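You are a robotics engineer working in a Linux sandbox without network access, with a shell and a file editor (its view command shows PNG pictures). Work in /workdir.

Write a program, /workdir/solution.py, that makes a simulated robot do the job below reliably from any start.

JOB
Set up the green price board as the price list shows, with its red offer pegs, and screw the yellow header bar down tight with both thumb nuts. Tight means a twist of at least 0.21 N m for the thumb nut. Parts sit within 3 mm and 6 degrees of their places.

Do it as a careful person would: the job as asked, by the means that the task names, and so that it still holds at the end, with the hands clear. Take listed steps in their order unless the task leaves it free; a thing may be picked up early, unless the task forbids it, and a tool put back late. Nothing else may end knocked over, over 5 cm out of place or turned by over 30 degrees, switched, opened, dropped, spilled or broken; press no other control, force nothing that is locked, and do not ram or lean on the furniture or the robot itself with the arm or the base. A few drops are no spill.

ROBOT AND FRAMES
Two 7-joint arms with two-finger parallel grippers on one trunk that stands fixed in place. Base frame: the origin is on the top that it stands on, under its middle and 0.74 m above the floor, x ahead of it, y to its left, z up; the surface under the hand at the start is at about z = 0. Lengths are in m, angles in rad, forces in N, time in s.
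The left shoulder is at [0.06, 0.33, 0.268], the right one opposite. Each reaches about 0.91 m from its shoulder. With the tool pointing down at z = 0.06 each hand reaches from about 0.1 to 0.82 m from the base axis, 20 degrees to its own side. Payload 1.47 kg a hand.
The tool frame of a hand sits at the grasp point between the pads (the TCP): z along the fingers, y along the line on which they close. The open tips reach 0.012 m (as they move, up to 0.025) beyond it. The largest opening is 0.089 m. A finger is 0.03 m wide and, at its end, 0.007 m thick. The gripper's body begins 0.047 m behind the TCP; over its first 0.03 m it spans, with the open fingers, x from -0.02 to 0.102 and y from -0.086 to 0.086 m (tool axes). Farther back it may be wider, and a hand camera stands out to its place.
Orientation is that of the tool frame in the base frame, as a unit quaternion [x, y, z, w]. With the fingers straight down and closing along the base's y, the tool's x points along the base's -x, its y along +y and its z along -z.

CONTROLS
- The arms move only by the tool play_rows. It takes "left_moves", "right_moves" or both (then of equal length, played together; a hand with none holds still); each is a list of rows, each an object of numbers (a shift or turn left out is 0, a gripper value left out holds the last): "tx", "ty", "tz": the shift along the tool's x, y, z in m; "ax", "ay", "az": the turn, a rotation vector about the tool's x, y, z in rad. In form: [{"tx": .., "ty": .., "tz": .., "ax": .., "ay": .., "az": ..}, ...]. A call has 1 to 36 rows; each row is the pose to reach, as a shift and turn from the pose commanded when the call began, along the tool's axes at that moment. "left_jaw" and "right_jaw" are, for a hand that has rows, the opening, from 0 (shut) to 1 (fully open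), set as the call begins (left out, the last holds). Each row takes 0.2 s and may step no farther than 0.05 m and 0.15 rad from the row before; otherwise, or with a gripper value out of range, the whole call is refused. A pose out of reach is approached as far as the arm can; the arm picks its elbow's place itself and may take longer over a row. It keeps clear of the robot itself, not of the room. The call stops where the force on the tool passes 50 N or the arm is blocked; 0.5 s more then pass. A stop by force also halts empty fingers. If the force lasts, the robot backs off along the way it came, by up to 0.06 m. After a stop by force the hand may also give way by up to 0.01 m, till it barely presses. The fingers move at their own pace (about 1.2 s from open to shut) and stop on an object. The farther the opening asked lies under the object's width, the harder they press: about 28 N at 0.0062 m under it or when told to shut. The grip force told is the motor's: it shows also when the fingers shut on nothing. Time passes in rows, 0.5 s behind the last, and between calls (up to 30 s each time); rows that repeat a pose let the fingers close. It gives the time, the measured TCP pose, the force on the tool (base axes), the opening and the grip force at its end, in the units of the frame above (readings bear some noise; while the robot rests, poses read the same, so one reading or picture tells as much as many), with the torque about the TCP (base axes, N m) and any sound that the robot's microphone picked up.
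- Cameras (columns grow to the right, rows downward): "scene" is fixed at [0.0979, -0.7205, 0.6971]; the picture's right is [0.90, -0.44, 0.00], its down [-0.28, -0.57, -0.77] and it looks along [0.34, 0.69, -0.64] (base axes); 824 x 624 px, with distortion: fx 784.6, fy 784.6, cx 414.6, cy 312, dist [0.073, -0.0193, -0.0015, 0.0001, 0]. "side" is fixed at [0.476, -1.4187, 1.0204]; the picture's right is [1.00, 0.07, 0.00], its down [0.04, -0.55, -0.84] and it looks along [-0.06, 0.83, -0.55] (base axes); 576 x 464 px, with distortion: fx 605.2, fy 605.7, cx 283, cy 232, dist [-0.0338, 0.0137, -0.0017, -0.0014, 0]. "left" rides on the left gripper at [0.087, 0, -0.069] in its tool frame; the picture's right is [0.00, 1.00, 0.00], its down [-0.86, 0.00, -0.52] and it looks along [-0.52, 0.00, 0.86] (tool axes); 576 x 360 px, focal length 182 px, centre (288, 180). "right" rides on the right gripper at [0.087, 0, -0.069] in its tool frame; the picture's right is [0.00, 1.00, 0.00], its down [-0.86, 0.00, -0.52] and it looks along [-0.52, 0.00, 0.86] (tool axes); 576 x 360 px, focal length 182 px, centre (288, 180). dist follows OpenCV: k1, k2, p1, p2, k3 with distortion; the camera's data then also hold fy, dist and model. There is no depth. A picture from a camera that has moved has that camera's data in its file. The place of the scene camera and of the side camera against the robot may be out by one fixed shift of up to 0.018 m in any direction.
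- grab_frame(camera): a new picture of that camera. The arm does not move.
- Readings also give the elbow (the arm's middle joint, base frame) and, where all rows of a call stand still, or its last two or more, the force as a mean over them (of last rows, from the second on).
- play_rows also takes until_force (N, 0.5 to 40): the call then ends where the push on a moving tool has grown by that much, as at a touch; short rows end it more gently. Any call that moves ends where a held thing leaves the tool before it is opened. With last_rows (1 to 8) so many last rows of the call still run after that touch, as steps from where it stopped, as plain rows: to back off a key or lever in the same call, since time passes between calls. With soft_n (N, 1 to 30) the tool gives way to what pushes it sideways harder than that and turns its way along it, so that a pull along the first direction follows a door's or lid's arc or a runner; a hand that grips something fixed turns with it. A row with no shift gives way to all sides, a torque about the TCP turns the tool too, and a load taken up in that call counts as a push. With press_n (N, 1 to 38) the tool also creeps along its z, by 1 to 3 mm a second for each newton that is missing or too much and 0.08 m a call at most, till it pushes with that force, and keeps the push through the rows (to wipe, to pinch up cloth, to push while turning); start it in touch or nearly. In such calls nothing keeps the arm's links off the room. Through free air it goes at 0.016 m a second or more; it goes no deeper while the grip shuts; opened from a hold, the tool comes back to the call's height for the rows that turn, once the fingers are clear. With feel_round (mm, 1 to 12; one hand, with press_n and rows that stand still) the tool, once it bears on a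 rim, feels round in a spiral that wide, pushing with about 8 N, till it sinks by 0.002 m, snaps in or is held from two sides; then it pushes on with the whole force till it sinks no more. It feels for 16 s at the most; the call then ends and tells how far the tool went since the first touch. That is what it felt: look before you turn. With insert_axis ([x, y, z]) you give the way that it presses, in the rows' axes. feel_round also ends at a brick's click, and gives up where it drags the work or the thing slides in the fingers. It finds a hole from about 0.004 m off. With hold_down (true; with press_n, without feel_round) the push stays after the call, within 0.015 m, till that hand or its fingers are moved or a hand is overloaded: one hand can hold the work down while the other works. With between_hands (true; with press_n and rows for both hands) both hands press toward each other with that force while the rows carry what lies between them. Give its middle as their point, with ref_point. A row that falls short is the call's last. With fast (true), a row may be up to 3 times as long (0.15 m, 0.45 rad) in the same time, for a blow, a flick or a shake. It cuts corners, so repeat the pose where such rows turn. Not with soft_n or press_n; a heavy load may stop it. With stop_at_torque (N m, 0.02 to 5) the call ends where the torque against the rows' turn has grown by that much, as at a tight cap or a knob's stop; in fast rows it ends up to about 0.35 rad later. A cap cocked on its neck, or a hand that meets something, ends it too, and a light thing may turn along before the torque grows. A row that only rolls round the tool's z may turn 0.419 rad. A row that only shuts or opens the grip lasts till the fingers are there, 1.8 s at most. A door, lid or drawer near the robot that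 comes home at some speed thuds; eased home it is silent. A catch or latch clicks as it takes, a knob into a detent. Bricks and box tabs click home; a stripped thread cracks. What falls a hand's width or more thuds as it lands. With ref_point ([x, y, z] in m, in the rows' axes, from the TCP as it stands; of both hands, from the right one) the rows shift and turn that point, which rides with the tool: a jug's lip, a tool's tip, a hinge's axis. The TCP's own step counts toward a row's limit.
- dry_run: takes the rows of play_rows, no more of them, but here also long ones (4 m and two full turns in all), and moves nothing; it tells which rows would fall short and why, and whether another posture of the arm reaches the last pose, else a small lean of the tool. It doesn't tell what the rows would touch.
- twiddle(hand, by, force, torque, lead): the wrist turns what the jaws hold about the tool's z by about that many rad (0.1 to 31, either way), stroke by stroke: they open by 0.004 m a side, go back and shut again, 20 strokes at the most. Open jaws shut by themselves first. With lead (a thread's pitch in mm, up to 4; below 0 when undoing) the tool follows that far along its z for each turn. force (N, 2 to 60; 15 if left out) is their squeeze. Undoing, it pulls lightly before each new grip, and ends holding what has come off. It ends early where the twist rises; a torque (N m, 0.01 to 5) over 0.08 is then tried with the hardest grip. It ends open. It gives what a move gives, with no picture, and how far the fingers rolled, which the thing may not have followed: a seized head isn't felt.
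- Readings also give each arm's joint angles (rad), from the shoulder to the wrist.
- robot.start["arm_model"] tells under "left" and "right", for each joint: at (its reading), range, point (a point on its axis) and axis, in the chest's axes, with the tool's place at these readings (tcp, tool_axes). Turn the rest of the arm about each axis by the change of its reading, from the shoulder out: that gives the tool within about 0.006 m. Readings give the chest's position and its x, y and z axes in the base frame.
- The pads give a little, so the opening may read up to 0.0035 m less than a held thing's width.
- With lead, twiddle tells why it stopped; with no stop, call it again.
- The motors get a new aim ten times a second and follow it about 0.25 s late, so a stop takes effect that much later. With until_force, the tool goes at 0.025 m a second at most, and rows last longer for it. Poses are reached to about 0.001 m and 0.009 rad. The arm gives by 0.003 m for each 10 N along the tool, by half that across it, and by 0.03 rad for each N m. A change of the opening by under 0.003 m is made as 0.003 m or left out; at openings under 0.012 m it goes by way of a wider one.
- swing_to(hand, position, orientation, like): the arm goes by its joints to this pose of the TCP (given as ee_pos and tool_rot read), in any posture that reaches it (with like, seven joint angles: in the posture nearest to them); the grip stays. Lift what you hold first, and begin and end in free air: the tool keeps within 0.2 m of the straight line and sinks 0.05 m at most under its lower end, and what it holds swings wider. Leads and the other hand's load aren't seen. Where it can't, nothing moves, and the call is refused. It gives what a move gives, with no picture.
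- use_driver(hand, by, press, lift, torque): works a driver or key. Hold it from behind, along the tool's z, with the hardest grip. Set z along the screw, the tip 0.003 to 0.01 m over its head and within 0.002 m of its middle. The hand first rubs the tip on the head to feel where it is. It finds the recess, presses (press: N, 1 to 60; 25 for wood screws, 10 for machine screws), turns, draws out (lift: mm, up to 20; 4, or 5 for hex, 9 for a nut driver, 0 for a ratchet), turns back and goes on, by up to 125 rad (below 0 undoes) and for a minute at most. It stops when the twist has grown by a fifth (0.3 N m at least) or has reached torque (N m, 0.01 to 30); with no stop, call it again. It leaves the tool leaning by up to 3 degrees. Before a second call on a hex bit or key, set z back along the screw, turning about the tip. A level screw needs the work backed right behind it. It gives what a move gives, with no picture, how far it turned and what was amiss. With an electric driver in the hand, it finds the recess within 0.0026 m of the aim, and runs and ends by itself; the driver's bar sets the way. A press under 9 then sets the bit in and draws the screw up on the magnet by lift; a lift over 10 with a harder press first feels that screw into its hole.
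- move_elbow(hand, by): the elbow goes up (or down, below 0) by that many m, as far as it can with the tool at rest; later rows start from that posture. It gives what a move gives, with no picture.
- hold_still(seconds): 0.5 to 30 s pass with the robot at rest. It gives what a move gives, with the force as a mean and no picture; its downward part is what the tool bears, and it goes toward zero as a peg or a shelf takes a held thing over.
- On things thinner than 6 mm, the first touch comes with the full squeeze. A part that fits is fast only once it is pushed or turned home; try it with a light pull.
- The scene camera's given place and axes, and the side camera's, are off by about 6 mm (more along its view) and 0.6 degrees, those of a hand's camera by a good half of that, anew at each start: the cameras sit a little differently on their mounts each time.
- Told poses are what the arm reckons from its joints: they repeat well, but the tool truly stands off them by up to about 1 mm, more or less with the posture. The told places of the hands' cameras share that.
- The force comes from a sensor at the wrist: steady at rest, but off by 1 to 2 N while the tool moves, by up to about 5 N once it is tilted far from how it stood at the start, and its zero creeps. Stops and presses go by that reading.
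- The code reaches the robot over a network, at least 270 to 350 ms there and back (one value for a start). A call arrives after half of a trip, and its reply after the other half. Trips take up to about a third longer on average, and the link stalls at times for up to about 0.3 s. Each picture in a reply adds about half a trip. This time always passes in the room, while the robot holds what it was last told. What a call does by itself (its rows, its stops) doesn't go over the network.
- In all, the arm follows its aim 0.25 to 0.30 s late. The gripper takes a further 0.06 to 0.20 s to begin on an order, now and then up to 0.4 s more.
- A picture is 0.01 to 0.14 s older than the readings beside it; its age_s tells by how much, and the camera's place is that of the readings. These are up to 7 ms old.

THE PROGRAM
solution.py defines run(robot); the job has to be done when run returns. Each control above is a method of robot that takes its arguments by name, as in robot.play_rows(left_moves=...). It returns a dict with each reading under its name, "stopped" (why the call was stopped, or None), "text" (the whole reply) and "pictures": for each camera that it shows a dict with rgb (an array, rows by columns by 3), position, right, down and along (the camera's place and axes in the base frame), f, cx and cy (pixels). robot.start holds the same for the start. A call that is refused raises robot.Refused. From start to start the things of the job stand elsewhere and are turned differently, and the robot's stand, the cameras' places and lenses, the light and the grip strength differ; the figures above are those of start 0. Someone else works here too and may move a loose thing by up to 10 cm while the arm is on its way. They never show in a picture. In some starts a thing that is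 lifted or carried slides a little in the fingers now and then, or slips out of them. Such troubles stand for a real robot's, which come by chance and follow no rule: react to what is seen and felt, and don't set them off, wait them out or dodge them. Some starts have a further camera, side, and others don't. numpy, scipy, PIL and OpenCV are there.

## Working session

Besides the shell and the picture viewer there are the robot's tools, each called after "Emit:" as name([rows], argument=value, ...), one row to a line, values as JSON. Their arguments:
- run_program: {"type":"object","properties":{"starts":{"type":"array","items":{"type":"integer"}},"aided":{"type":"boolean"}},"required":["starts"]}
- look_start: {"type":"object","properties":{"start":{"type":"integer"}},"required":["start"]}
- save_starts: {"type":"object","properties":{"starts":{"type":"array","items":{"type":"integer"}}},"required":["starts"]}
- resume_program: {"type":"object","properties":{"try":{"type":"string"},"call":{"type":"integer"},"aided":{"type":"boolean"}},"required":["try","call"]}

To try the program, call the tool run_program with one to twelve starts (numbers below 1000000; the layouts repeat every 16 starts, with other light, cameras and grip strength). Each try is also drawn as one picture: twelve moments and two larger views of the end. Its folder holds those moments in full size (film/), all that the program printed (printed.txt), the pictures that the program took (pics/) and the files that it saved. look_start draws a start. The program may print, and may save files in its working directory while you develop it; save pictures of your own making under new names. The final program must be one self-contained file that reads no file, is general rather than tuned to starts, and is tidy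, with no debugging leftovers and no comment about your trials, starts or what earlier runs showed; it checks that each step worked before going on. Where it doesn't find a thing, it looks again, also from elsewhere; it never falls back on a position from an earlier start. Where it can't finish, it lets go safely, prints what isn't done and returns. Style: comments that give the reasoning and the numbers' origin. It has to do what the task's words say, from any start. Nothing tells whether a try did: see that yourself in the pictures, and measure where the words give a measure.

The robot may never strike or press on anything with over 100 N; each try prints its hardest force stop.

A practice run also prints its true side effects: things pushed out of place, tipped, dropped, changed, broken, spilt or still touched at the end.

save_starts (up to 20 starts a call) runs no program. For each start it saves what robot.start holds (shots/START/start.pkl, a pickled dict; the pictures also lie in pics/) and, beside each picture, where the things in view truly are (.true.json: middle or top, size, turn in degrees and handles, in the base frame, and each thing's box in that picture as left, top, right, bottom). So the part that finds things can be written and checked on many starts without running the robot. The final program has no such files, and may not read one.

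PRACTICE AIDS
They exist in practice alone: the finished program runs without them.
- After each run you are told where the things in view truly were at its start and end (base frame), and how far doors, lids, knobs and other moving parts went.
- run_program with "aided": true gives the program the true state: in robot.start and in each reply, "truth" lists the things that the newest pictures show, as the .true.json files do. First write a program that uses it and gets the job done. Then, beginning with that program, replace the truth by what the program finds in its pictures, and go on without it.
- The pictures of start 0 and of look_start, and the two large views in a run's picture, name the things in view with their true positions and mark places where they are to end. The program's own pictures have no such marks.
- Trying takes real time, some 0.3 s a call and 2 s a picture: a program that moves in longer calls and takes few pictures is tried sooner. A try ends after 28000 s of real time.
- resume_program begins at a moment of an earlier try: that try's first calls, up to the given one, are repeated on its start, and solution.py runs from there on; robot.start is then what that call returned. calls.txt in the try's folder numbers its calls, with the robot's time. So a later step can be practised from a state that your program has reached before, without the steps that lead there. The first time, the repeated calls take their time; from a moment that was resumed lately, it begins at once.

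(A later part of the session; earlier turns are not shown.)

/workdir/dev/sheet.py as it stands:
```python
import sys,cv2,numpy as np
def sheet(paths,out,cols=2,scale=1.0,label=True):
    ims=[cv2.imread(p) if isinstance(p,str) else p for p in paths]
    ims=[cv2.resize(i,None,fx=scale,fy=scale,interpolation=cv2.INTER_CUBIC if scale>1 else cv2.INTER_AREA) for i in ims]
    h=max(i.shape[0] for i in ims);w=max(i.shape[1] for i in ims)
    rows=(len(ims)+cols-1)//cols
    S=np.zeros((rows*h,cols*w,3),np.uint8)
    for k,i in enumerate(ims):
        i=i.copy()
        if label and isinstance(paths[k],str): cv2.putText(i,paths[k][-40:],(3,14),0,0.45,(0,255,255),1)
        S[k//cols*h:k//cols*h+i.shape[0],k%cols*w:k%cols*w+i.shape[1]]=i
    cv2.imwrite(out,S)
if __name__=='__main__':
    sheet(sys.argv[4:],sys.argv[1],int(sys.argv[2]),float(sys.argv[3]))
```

View /workdir/view/a.png

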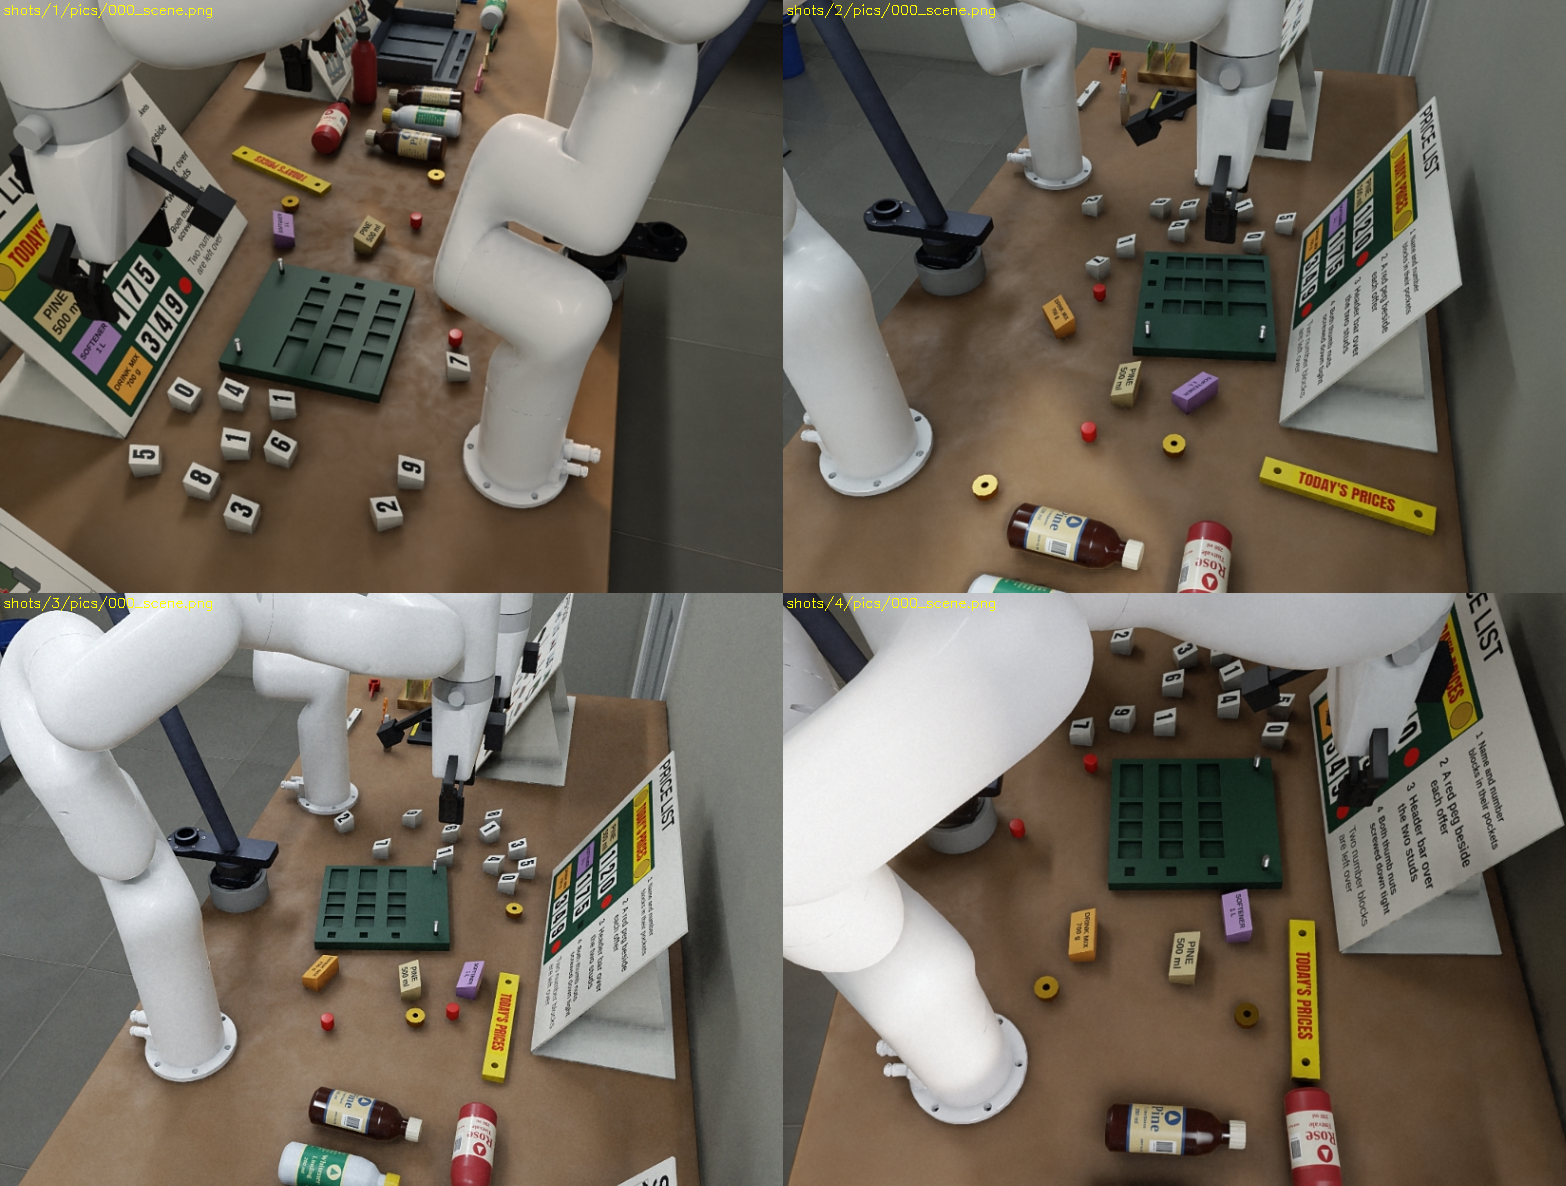

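View /workdir/view/b.png

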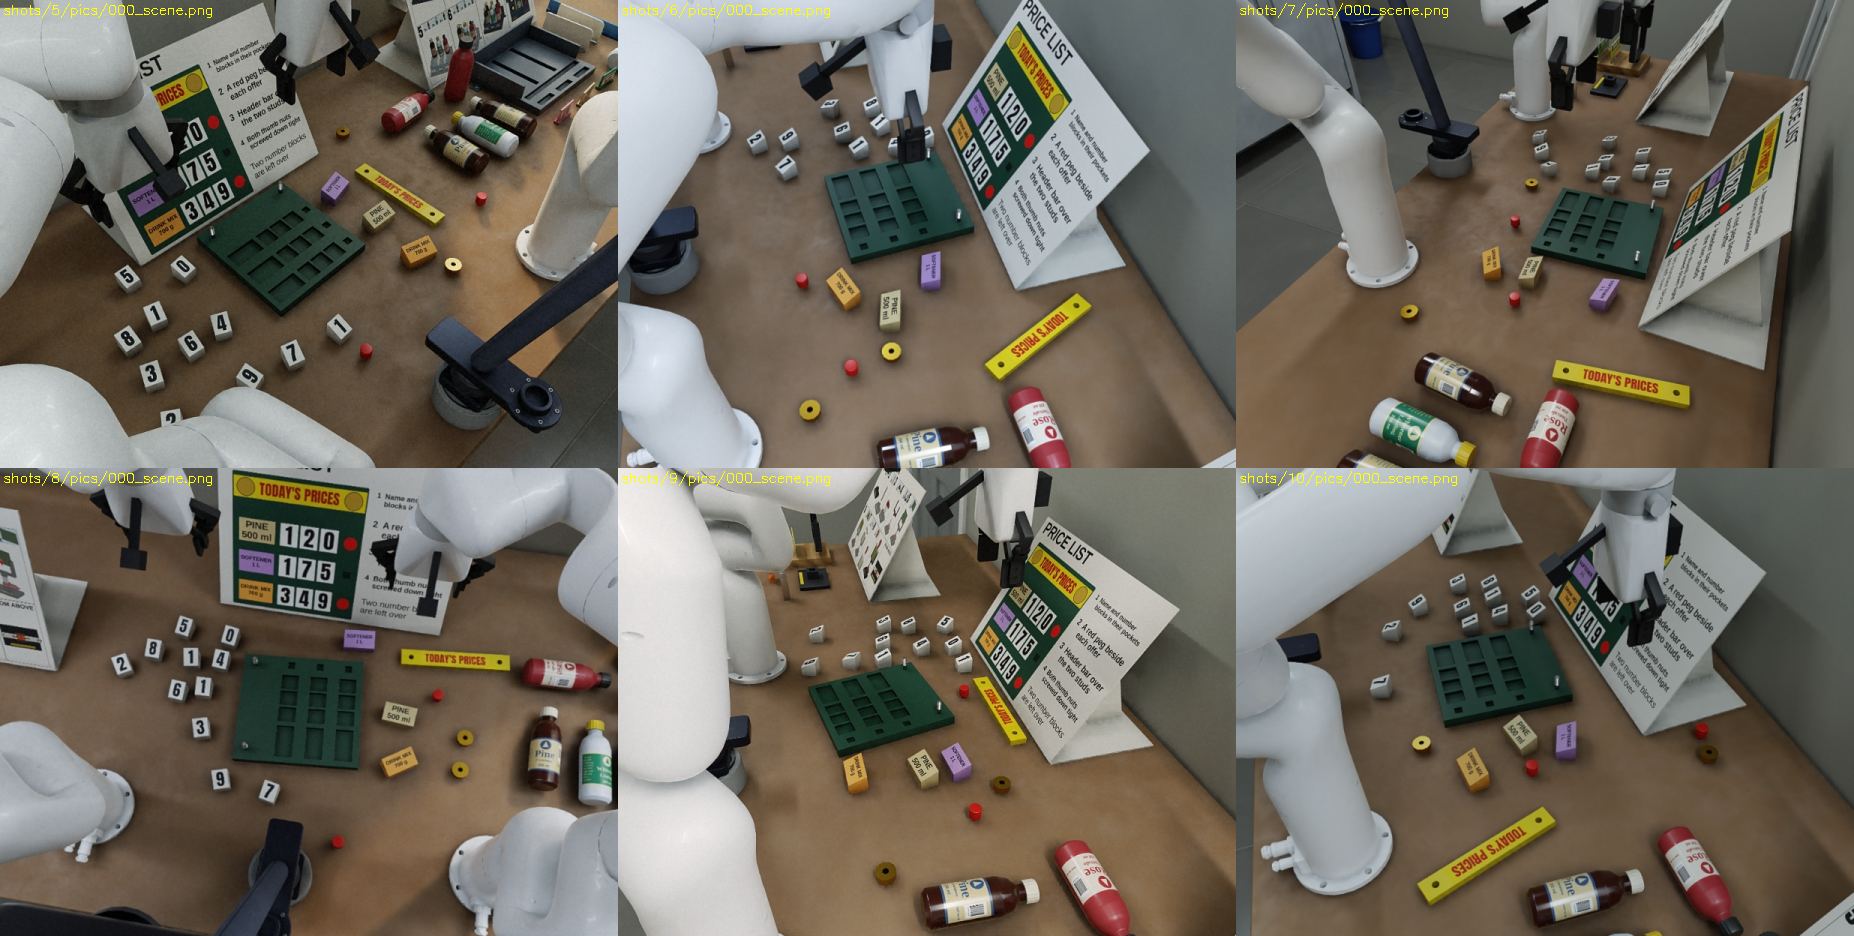

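View /workdir/view/c.png

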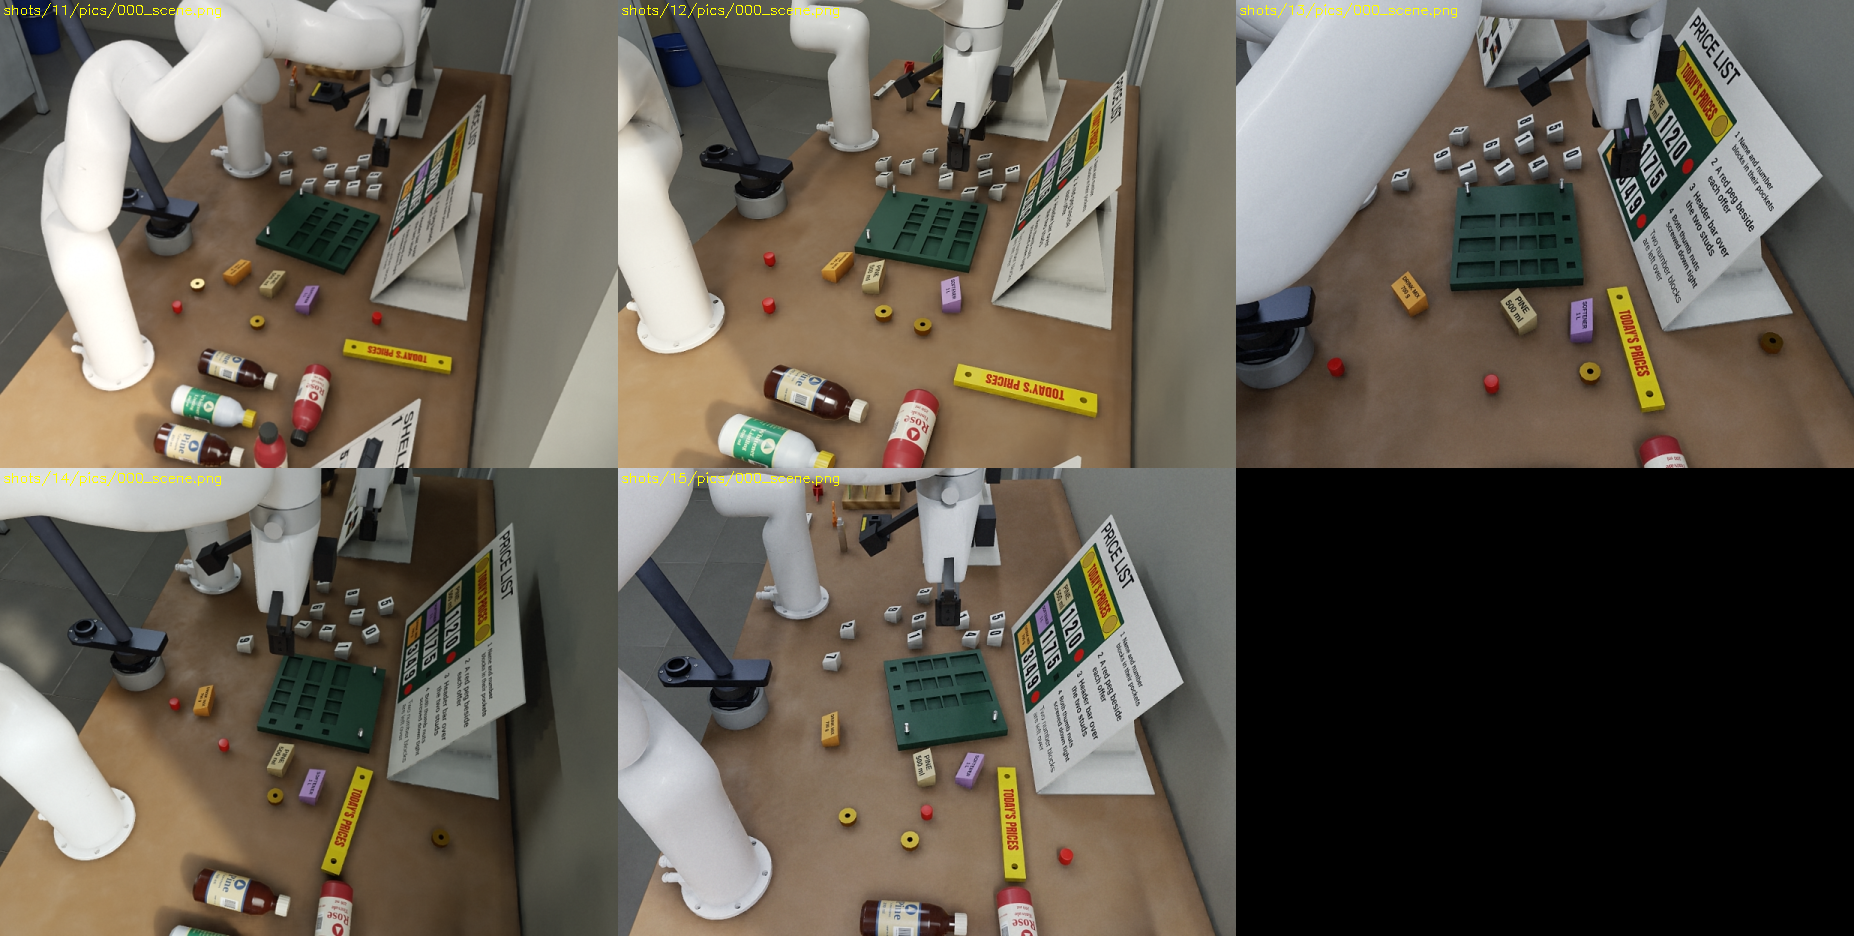

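Emit:
look_start(start=8)

```text
clock: 0.0
left_ee_pos: [0.404, 0.2269, 0.3077]
left_tool_rot: [-0.002, 1.0, 0.001, 0.0]
left_force: [0.0, 0.0, 0.0]
left_ft_torque: [0.0, 0.0, 0.0]
left_opening: 0.0888
left_finger_force: 0.1
left_joint angles: [0.642, -0.428, -0.284, 2.21, -0.122, 1.346, -2.731]
left_elbow: [0.0081, 0.387, 0.5562]
right_ee_pos: [0.4386, -0.1471, 0.2402]
right_tool_rot: [-0.001, 1.0, 0.0, 0.0]
right_force: [0.0, 0.0, 0.0]
right_ft_torque: [0.0, 0.0, 0.0]
right_opening: 0.0888
right_finger_force: 0.1
right_joint angles: [1.459, -0.293, -0.925, 2.182, -0.257, 1.152, -2.482]
right_elbow: [0.096, -0.3889, 0.558]
chest position: [0.0001, -0.0, 0.2681]
chest axes: [[1.0, 0.0004, 0.0], [-0.0004, 1.0, 0.0], [0.0, 0.0, 1.0]]
pictures: runs/002_start8/pics/000_scene.png, runs/002_start8/pics/000_right.png, runs/002_start8/pics/000_left.png, runs/002_start8/pics/000_side.png
```

```bash
cd /workdir && python3 dev/sheet.py view/a.png 2 1.6 shots/{0,8}/pics/000_{right,left}.png; python3 - <<'E'
import pickle,numpy as np
for s in range(16):
    d=pickle.load(open(f'shots/{s}/start.pkl','rb'))
    print(s,[(c,p['rgb'].shape[:2],p['f'],p['cx'],p['cy'],p.get('dist') is not None) for c,p in d['pictures'].items()], d['pictures']['scene']['position'])
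    print('    ',d['left_joint angles'],d['right_joint angles'],d['arm_model']['left']['point'][0],d['arm_model']['right']['point'][0])
E
```

```text
0 [('scene', (624, 824), 784.6, 414.6, 312.0, True), ('right', (360, 576), 181.9, 288.0, 180.0, False), ('left', (360, 576), 181.9, 288.0, 180.0, False), ('side', (464, 576), 605.2, 283.0, 232.0, True)] [ 0.0979 -0.7205  0.6971]
     [0.597, -0.541, -0.297, 2.269, -0.154, 1.395, -2.773] [0.634, -0.122, -0.129, 2.051, -0.016, 1.21, -2.63] [0.06, 0.33, 0.0] [0.06, -0.33, 0.0]
1 [('scene', (624, 824), 808.9, 414.6, 312.0, True), ('right', (360, 576), 181.9, 288.0, 180.0, False), ('left', (360, 576), 181.9, 288.0, 180.0, False), ('side', (464, 576), 605.2, 283.0, 232.0, True)] [0.0719 0.8519 0.7853]
     [-1.119, -0.449, 0.634, 2.063, 0.262, 1.454, 2.578] [0.759, 0.044, 0.079, 1.721, -0.003, 1.379, -2.304] [0.06, 0.33, 0.0] [0.06, -0.33, 0.0]
2 [('scene', (624, 824), 734.7, 414.6, 312.0, True), ('right', (360, 576), 181.9, 288.0, 180.0, False), ('left', (360, 576), 181.9, 288.0, 180.0, False), ('side', (464, 576), 574.0, 283.0, 232.0, True)] [ 0.5202 -0.7619  0.6991]
     [0.654, -0.408, -0.293, 2.248, -0.12, 1.288, -2.724] [0.951, -0.185, -0.443, 2.051, -0.086, 1.262, -2.602] [0.06, 0.33, 0.0] [0.06, -0.33, 0.0]
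3 [('scene', (624, 824), 819.9, 414.6, 312.0, True), ('right', (360, 576), 181.9, 288.0, 180.0, False), ('left', (360, 576), 181.9, 288.0, 180.0, False), ('side', (464, 576), 605.2, 283.0, 232.0, True)] [ 0.4979 -0.9567  0.8667]
     [1.41, -0.717, -0.864, 2.276, -0.534, 1.407, -2.356] [0.716, -0.216, -0.038, 2.051, -0.01, 1.306, -2.463] [0.06, 0.33, 0.0] [0.06, -0.33, 0.0]
4 [('scene', (624, 824), 819.9, 414.6, 312.0, True), ('right', (360, 576), 181.9, 288.0, 180.0, False), ('left', (360, 576), 181.9, 288.0, 180.0, False), ('side', (464, 576), 532.2, 283.0, 232.0, True)] [ 0.2782 -0.5973  0.842 ]
     [0.616, -0.482, -0.283, 2.183, -0.131, 1.424, -2.758] [0.82, -0.155, -0.314, 2.026, -0.051, 1.262, -2.616] [0.06, 0.33, 0.0] [0.06, -0.33, 0.0]
5 [('scene', (624, 824), 819.9, 414.6, 312.0, True), ('right', (360, 576), 181.9, 288.0, 180.0, False), ('left', (360, 576), 181.9, 288.0, 180.0, False), ('side', (464, 576), 605.2, 283.0, 232.0, True)] [-0.1435  0.4519  0.8344]
     [1.316, -0.658, -0.803, 2.267, -0.464, 1.388, -2.421] [0.618, -0.183, 0.068, 1.962, 0.012, 1.361, -2.459] [0.06, 0.33, 0.0] [0.06, -0.33, 0.0]
6 [('scene', (624, 824), 795.1, 414.6, 312.0, True), ('right', (360, 576), 181.9, 288.0, 180.0, False), ('left', (360, 576), 181.9, 288.0, 180.0, False), ('side', (464, 576), 605.2, 283.0, 232.0, True)] [ 0.2497 -0.6832  0.8066]
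     [0.637, -0.447, -0.291, 2.234, -0.127, 1.34, -2.738] [1.1, -0.403, -0.422, 2.133, -0.164, 1.382, -2.405] [0.06, 0.33, 0.0] [0.06, -0.33, 0.0]
7 [('scene', (624, 824), 665.9, 414.6, 312.0, True), ('right', (360, 576), 181.9, 288.0, 180.0, False), ('left', (360, 576), 181.9, 288.0, 180.0, False), ('side', (464, 576), 605.2, 283.0, 232.0, True)] [ 0.619  -0.8307  0.6576]
     [1.065, -0.394, -0.393, 2.121, -0.15, 1.391, -2.414] [1.049, -0.51, -0.403, 2.187, -0.195, 1.433, -2.424] [0.06, 0.33, 0.0] [0.06, -0.33, 0.0]
8 [('scene', (624, 824), 819.9, 414.6, 312.0, True), ('right', (360, 576), 181.9, 288.0, 180.0, False), ('left', (360, 576), 181.9, 288.0, 180.0, False), ('side', (464, 576), 605.2, 283.0, 232.0, True)] [-0.0844 -0.0607  1.0503]
     [0.642, -0.428, -0.284, 2.21, -0.122, 1.346, -2.731] [1.459, -0.293, -0.925, 2.182, -0.257, 1.152, -2.482] [0.06, 0.33, 0.0] [0.06, -0.33, 0.0]
9 [('scene', (624, 824), 674.4, 414.6, 312.0, True), ('right', (360, 576), 181.9, 288.0, 180.0, False), ('left', (360, 576), 181.9, 288.0, 180.0, False), ('side', (464, 576), 570.0, 283.0, 232.0, True)] [ 0.1794 -0.6192  0.5969]
     [-1.14, -0.412, 0.513, 2.039, 0.195, 1.47, 2.457] [0.632, 0.215, 0.115, 1.559, -0.024, 1.372, -2.393] [0.06, 0.33, 0.0] [0.06, -0.33, 0.0]
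10 [('scene', (624, 824), 785.4, 414.6, 312.0, True), ('right', (360, 576), 181.9, 288.0, 180.0, False), ('left', (360, 576), 181.9, 288.0, 180.0, False), ('side', (464, 576), 501.0, 283.0, 232.0, True)] [ 0.1691 -0.8283  0.7045]
     [1.07, -0.431, -0.4, 2.101, -0.166, 1.443, -2.417] [1.309, -0.445, -1.025, 2.168, -0.4, 1.243, -2.676] [0.06, 0.33, 0.0] [0.06, -0.33, 0.0]
11 [('scene', (624, 824), 819.9, 414.6, 312.0, True), ('right', (360, 576), 181.9, 288.0, 180.0, False), ('left', (360, 576), 181.9, 288.0, 180.0, False), ('side', (464, 576), 559.6, 283.0, 232.0, True)] [ 0.5926 -0.888   0.9224]
     [-0.96, -0.368, 0.517, 2.07, 0.182, 1.4, 2.637] [0.745, 0.337, 0.082, 1.457, -0.026, 1.349, -2.313] [0.06, 0.33, 0.0] [0.06, -0.33, 0.0]
12 [('scene', (624, 824), 709.4, 414.6, 312.0, True), ('right', (360, 576), 181.9, 288.0, 180.0, False), ('left', (360, 576), 181.9, 288.0, 180.0, False), ('side', (464, 576), 529.7, 283.0, 232.0, True)] [ 0.6051 -0.7741  0.6417]
     [1.449, -0.648, -0.86, 2.182, -0.48, 1.435, -2.368] [0.438, -0.061, 0.098, 2.004, 0.007, 1.196, -2.609] [0.06, 0.33, 0.0] [0.06, -0.33, 0.0]
13 [('scene', (624, 824), 819.9, 414.6, 312.0, True), ('right', (360, 576), 181.9, 288.0, 180.0, False), ('left', (360, 576), 181.9, 288.0, 180.0, False), ('side', (464, 576), 605.2, 283.0, 232.0, True)] [ 0.3042 -0.5291  0.73  ]
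     [-1.079, -0.478, 0.503, 2.135, 0.227, 1.435, 2.487] [0.59, 0.208, 0.155, 1.616, -0.033, 1.321, -2.391] [0.06, 0.33, 0.0] [0.06, -0.33, 0.0]
14 [('scene', (624, 824), 659.1, 414.6, 312.0, True), ('right', (360, 576), 181.9, 288.0, 180.0, False), ('left', (360, 576), 181.9, 288.0, 180.0, False), ('side', (464, 576), 550.3, 283.0, 232.0, True)] [ 0.473  -0.6006  0.7827]
     [1.347, -0.635, -0.969, 2.288, -0.534, 1.292, -2.494] [1.04, -0.452, -0.382, 2.112, -0.164, 1.456, -2.429] [0.06, 0.33, 0.0] [0.06, -0.33, 0.0]
15 [('scene', (624, 824), 724.8, 414.6, 312.0, True), ('right', (360, 576), 181.9, 288.0, 180.0, False), ('left', (360, 576), 181.9, 288.0, 180.0, False), ('side', (464, 576), 605.2, 283.0, 232.0, True)] [ 0.3524 -0.6769  0.783 ]
     [1.464, -0.583, -0.913, 2.231, -0.466, 1.323, -2.377] [0.798, -0.257, -0.131, 2.014, -0.033, 1.381, -2.463] [0.06, 0.33, 0.0] [0.06, -0.33, 0.0]
```

View /workdir/view/a.png

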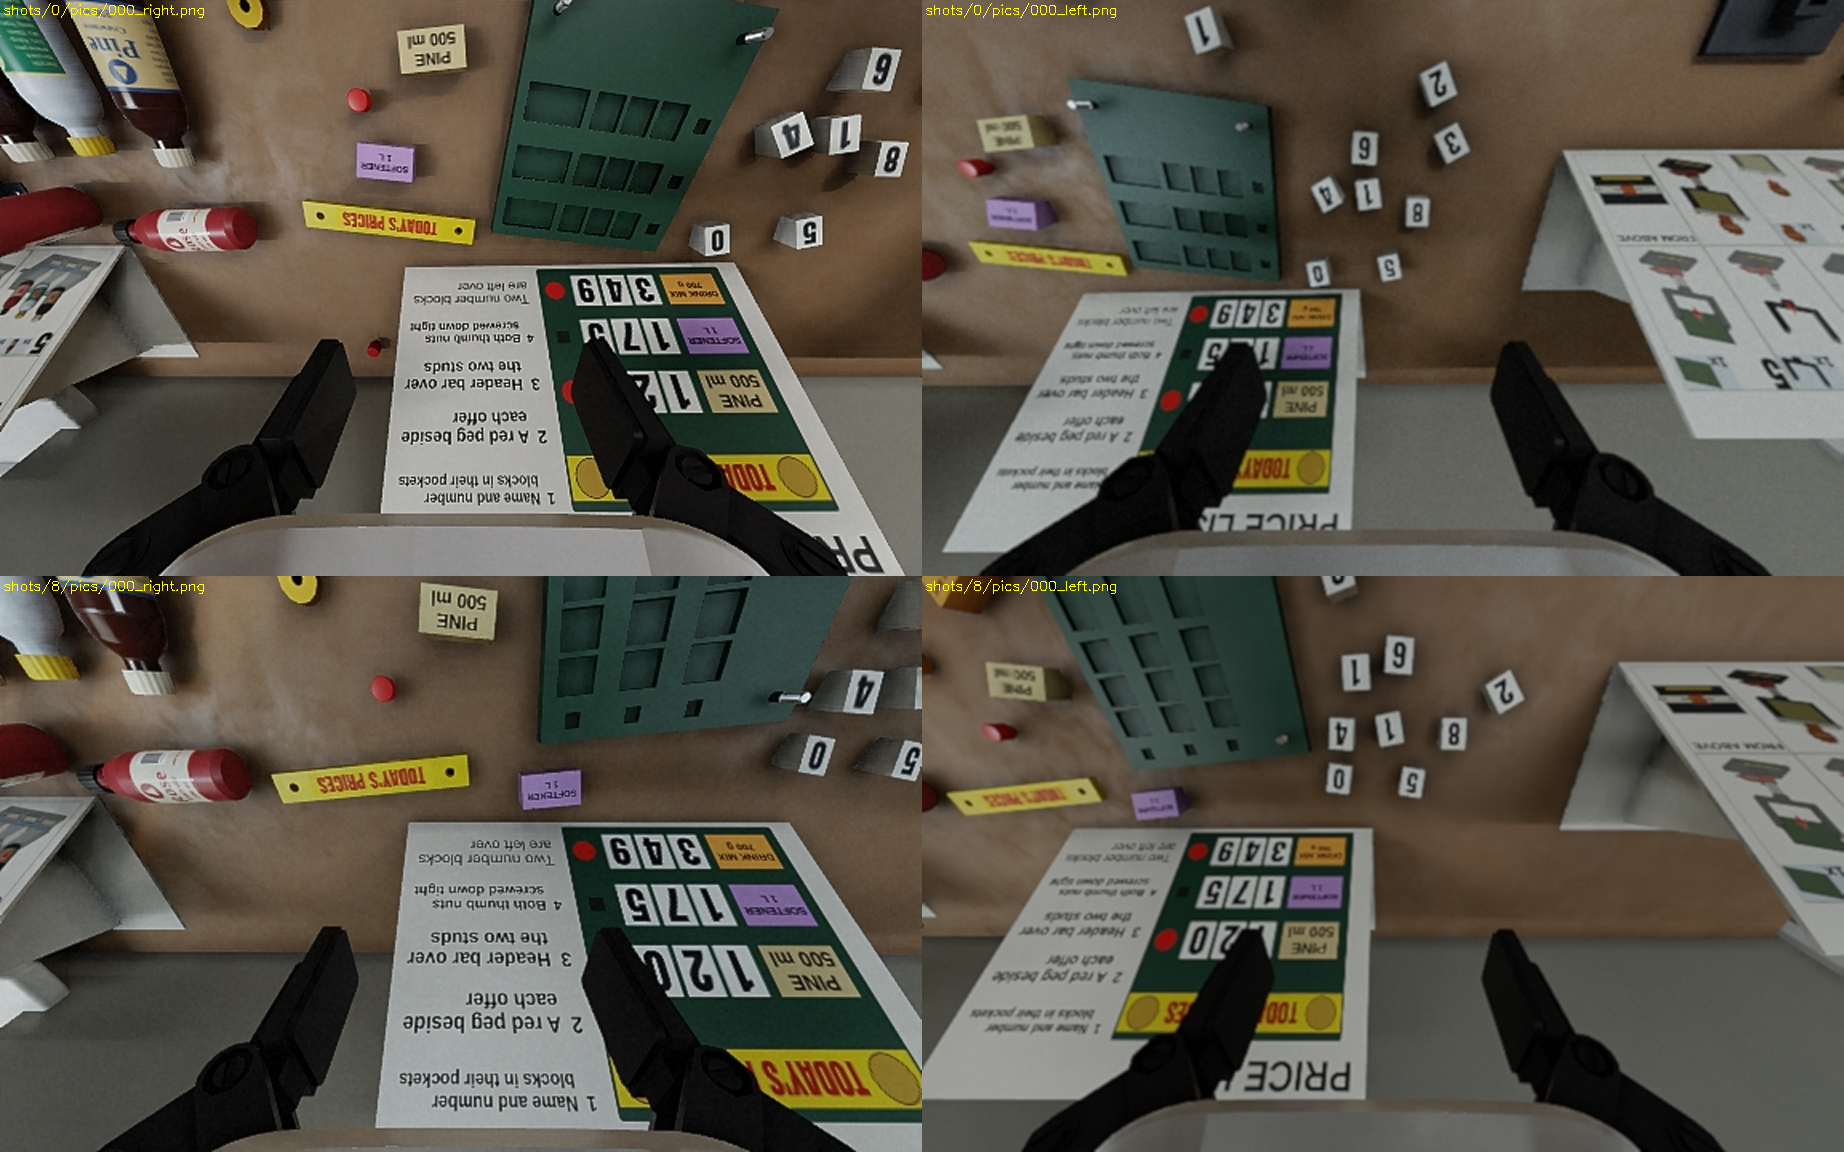

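View /workdir/runs/002_start8/pics/000_scene.png

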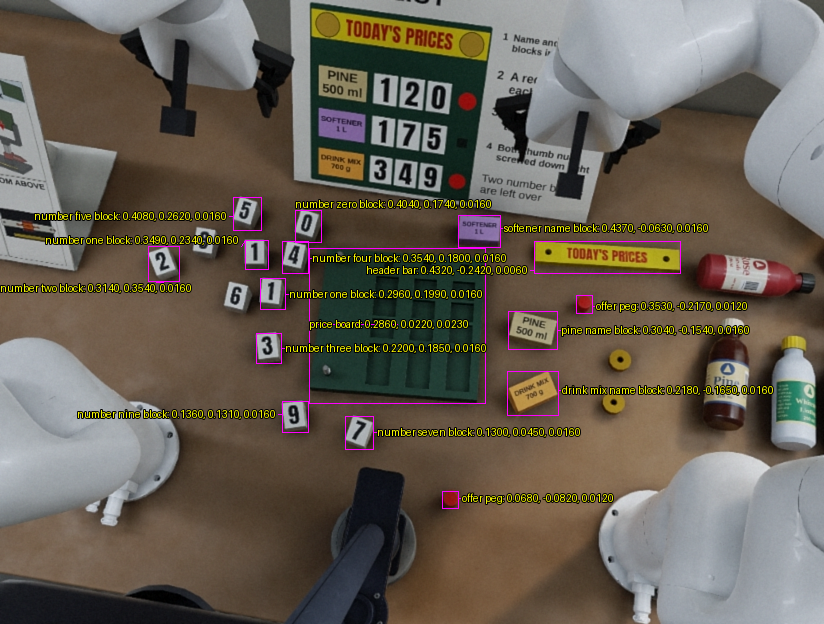

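```bash
cd /workdir && ls -R runs | head -30; python3 dev/sheet.py view/a.png 2 1.5 shots/{3,7,9,13}/pics/000_side.png
```

```text
runs:
002_start8

runs/002_start8:
pics

runs/002_start8/pics:
000_left.json
000_left.png
000_right.json
000_right.png
000_scene.json
000_scene.png
000_side.json
000_side.png
```

View /workdir/view/a.png

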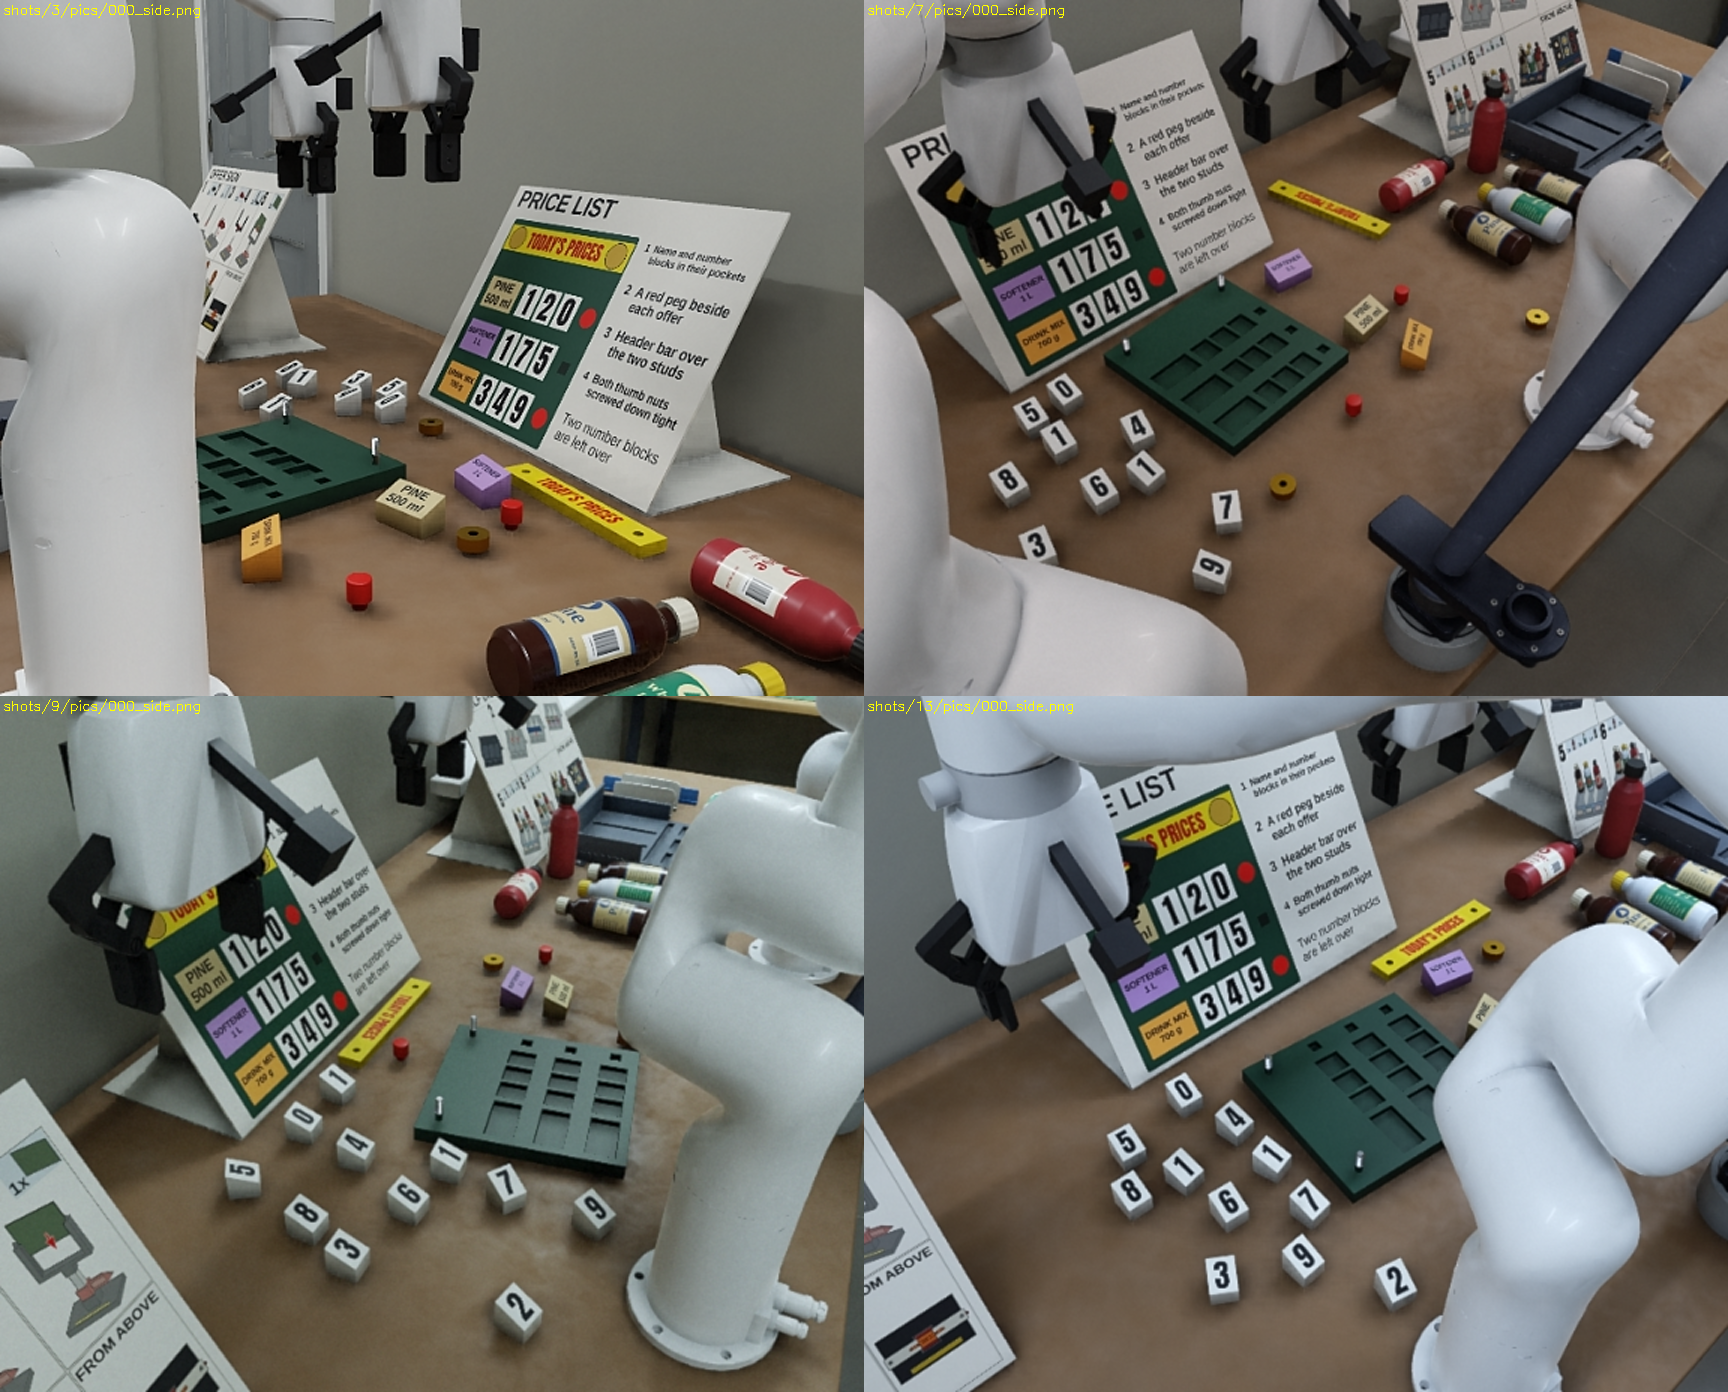

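```bash
cd /workdir && cat > dev/explib.py <<'E'
import numpy as np, pickle, time
from scipy.spatial.transform import Rotation as Rot
LOG=[]
class X:
    def __init__(s,robot):
        s.r=robot; s.last=robot.start; s.n=0; s.pics=[]
    def pose(s,h):
        return np.array(s.last[h+'_ee_pos']),Rot.from_quat(s.last[h+'_tool_rot']).as_matrix()
    def call(s,name,**k):
        t=time.time()
        r=getattr(s.r,name)(**k)
        if 'left_ee_pos' in r: s.last=r
        print(name,{a:(b if 'moves' not in a else len(b)) for a,b in k.items()},'->',r.get('clock'),r.get('stopped'),list(r.get('pictures',{})),'%.1fs'%(time.time()-t))
        return r
    def go(s,h,p,R,step=0.04,astep=0.14,**k):
        p0,R0=s.pose(h)
        d=R0.T@(np.array(p)-p0); w=Rot.from_matrix(R0.T@R).as_rotvec()
        n=int(max(1,np.ceil(np.linalg.norm(d)/step),np.ceil(np.linalg.norm(w)/astep)))
        rows=[dict(zip(['tx','ty','tz','ax','ay','az'],map(float,np.r_[d,w]*(i+1)/n))) for i in range(n)]
        r=s.call('play_rows',**{h+'_moves':rows},**k)
        p1,R1=s.pose(h)
        print('   err',np.round((p1-p)*1000,1),np.round(Rot.from_matrix(R1.T@R).as_rotvec(),4),'q',r[h+'_joint angles'],'F',r[h+'_force'],r[h+'_opening'])
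        return r
    def pic(s,c,tag=''):
        r=s.call('grab_frame',camera=c)
        p=dict(r['pictures'][c]); p['cam']=c; p['tag']=tag
        p['read']={k:v for k,v in s.last.items() if k not in('pictures','text')}
        s.pics.append(p); return r
    def save(s):
        pickle.dump(s.pics,open('pics.pkl','wb'))
def down(yaw,tilt=0.0):
    return Rot.from_euler('z',yaw).as_matrix()@np.diag([-1.,1,-1])@Rot.from_euler('y',tilt).as_matrix()
E
cat dev/explib.py > solution.py; cat >> solution.py <<'E'
def run(robot):
    x=X(robot)
    print([k for k in robot.start])
    r=x.go('left',[0.3,0.40,0.30],down(0))
    print(r['text']); print([k for k in r])
    r=x.go('right',[0.33,0.02,0.25],down(0))
    r=x.pic('right'); print(r['text']); print([k for k in r])
    x.go('right',[0.33,0.02,0.12],down(0)); x.pic('right')
    x.go('right',[0.29,0.02,0.07],down(0)); x.pic('right'); x.pic('side'); x.pic('scene')
    x.go('right',[0.29,0.02,0.12],down(0,-0.5)); x.pic('right')
    x.go('right',[0.29,0.02,0.12],down(0,0.5)); x.pic('right')
    x.go('right',[0.29,0.0,0.12],down(1.57)); x.pic('right'); x.pic('side')
    x.go('right',[0.29,0.0,0.12],down(0))
    x.go('right',[0.30,-0.20,0.08],down(0)); x.pic('right')
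    x.go('right',[0.30,-0.20,0.08],down(0),right_jaw=0.35); x.pic('right')
    x.go('right',[0.30,-0.20,0.08],down(0),right_jaw=0.0); x.pic('right')
    x.go('right',[0.30,-0.20,0.08],down(1.0),right_jaw=1.0); x.pic('right')
    x.go('left',[0.36,0.20,0.09],down(0)); x.pic('left')
    x.go('left',[0.36,0.20,0.07],down(-1.5)); x.pic('left')
    print(robot.dry_run(left_moves=[dict(az=1.5),dict(az=3.0),dict(az=4.5),dict(az=6.0)]))
    print(robot.dry_run(left_moves=[dict(az=-1.5),dict(az=-3.0),dict(az=-4.5),dict(az=-6.0)]))
    x.save()
E
```

```text
(no output)
```

Emit:
run_program(starts=[8], aided=true)

```text
start 8: the program ran to its end; ended at 41 s after 31 calls; force stops 0; side effects: none; picture: runs/003_start8/film.png
truly, at the start (base frame, m): price board middle [0.286, 0.022, 0.023], turned 5.0 degrees; pine name block middle [0.304, -0.154, 0.016], turned -95.0 degrees; number one block middle [0.349, 0.234, 0.016], turned -80.0 degrees; number two block middle [0.314, 0.354, 0.016], turned -58.0 degrees; number zero block middle [0.404, 0.174, 0.016], turned -98.0 degrees; offer peg middle [0.068, -0.082, 0.012], turned -153.0 degrees; softener name block middle [0.437, -0.063, 0.016], turned -84.0 degrees; number one block middle [0.296, 0.199, 0.016], turned -88.0 degrees; number seven block middle [0.13, 0.045, 0.016], turned -101.0 degrees; number five block middle [0.408, 0.262, 0.016], turned -100.0 degrees; drink mix name block middle [0.218, -0.165, 0.016], turned -56.0 degrees; number three block middle [0.22, 0.185, 0.016], turned -73.0 degrees; number four block middle [0.354, 0.18, 0.016], turned -94.0 degrees; number nine block middle [0.136, 0.131, 0.016], turned -73.0 degrees; offer peg middle [0.353, -0.217, 0.012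], turned -98.0 degrees; header bar middle [0.432, -0.242, 0.006], turned -84.0 degrees
truly, at the end (base frame, m): price board middle [0.286, 0.022, 0.023], turned 5.0 degrees; pine name block middle [0.304, -0.154, 0.016], turned -95.0 degrees; number one block middle [0.349, 0.234, 0.016], turned -80.0 degrees; number two block middle [0.314, 0.354, 0.016], turned -58.0 degrees; number zero block middle [0.404, 0.174, 0.016], turned -98.0 degrees; offer peg middle [0.068, -0.082, 0.012], turned -153.0 degrees; softener name block middle [0.437, -0.063, 0.016], turned -84.0 degrees; number one block middle [0.296, 0.199, 0.016], turned -88.0 degrees; number seven block middle [0.13, 0.045, 0.016], turned -101.0 degrees; number five block middle [0.408, 0.262, 0.016], turned -100.0 degrees; drink mix name block middle [0.218, -0.165, 0.016], turned -56.0 degrees; number three block middle [0.22, 0.185, 0.016], turned -73.0 degrees; number four block middle [0.354, 0.18, 0.016], turned -94.0 degrees; number nine block middle [0.136, 0.131, 0.016], turned -73.0 degrees; offer peg middle [0.353, -0.217, 0.012], turned -98.0 degrees; header bar middle [0.432, -0.242, 0.006], turned -84.0 degrees
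84.0, 'tilt': 0, 'foot_top_z': [0.0, 0.012]}], 'pictures': {}}
{'stopped': None, 'text': 'every row is in reach', 'every row is in reach': '', 'truth': [{'name': 'price board', 'centre': [0.286, 0.022, 0.023], 'size': [0.2, 0.218, 0.045], 'yaw': 5.0, 'tilt': 0, 'foot_top_z': [0.0, 0.045]}, {'name': 'pine name block', 'centre': [0.304, -0.154, 0.016], 'size': [0.056, 0.03, 0.032], 'yaw': -95.0, 'tilt': 0, 'foot_top_z': [0.0, 0.032]}, {'name': 'number one block', 'centre': [0.349, 0.234, 0.016], 'size': [0.026, 0.03, 0.032], 'yaw': -80.0, 'tilt': 0, 'foot_top_z': [0.0, 0.032]}, {'name': 'number two block', 'centre': [0.314, 0.354, 0.016], 'size': [0.026, 0.03, 0.032], 'yaw': -58.0, 'tilt': 0, 'foot_top_z': [0.0, 0.032]}, {'name': 'number zero block', 'centre': [0.404, 0.174, 0.016], 'size': [0.026, 0.03, 0.032], 'yaw': -98.0, 'tilt': 0, 'foot_top_z': [0.0, 0.032]}, {'name': 'offer peg', 'centre': [0.068, -0.082, 0.012], 'size': [0.019, 0.019, 0.024], 'yaw': -153.0, 'tilt': 0, 'foot_top_z': [0.0, 0.024]}, {'name': 'softener name block', 'centre': [0.437, -0.063, 0.016], 'size': [0.056, 0.03, 0.032], 'yaw': -84.0, 'tilt': 0, 'foot_top_z': [0.0, 0.032]}, {'name': 'number one block', 'centre': [0.296, 0.199, 0.016], 'size': [0.026, 0.03, 0.032], 'yaw': -88.0, 'tilt': 0, 'foot_top_z': [0.0, 0.032]}, {'name': 'number seven block', 'centre': [0.13, 0.045, 0.016], 'size': [0.026, 0.03, 0.032], 'yaw': -101.0, 'tilt': 0, 'foot_top_z': [0.0, 0.032]}, {'name': 'number five block', 'centre': [0.408, 0.262, 0.016], 'size': [0.026, 0.03, 0.032], 'yaw': -100.0, 'tilt': 0, 'foot_top_z': [0.0, 0.032]}, {'name': 'drink mix name block', 'centre': [0.218, -0.165, 0.016], 'size': [0.056, 0.03, 0.032], 'yaw': -56.0, 'tilt': 0, 'foot_top_z': [0.0, 0.032]}, {'name': 'number three block', 'centre':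 [0.22, 0.185, 0.016], 'size': [0.026, 0.03, 0.032], 'yaw': -73.0, 'tilt': 0, 'foot_top_z': [0.0, 0.032]}, {'name': 'number four block', 'centre': [0.354, 0.18, 0.016], 'size': [0.026, 0.03, 0.032], 'yaw': -94.0, 'tilt': 0, 'foot_top_z': [0.0, 0.032]}, {'name': 'number nine block', 'centre': [0.136, 0.131, 0.016], 'size': [0.026, 0.03, 0.032], 'yaw': -73.0, 'tilt': 0, 'foot_top_z': [0.0, 0.032]}, {'name': 'offer peg', 'centre': [0.353, -0.217, 0.012], 'size': [0.019, 0.019, 0.024], 'yaw': -98.0, 'tilt': 0, 'foot_top_z': [0.0, 0.024]}, {'name': 'header bar', 'centre': [0.432, -0.242, 0.006], 'size': [0.196, 0.03, 0.012], 'yaw': -84.0, 'tilt': 0, 'foot_top_z': [0.0, 0.012]}], 'pictures': {}}
```

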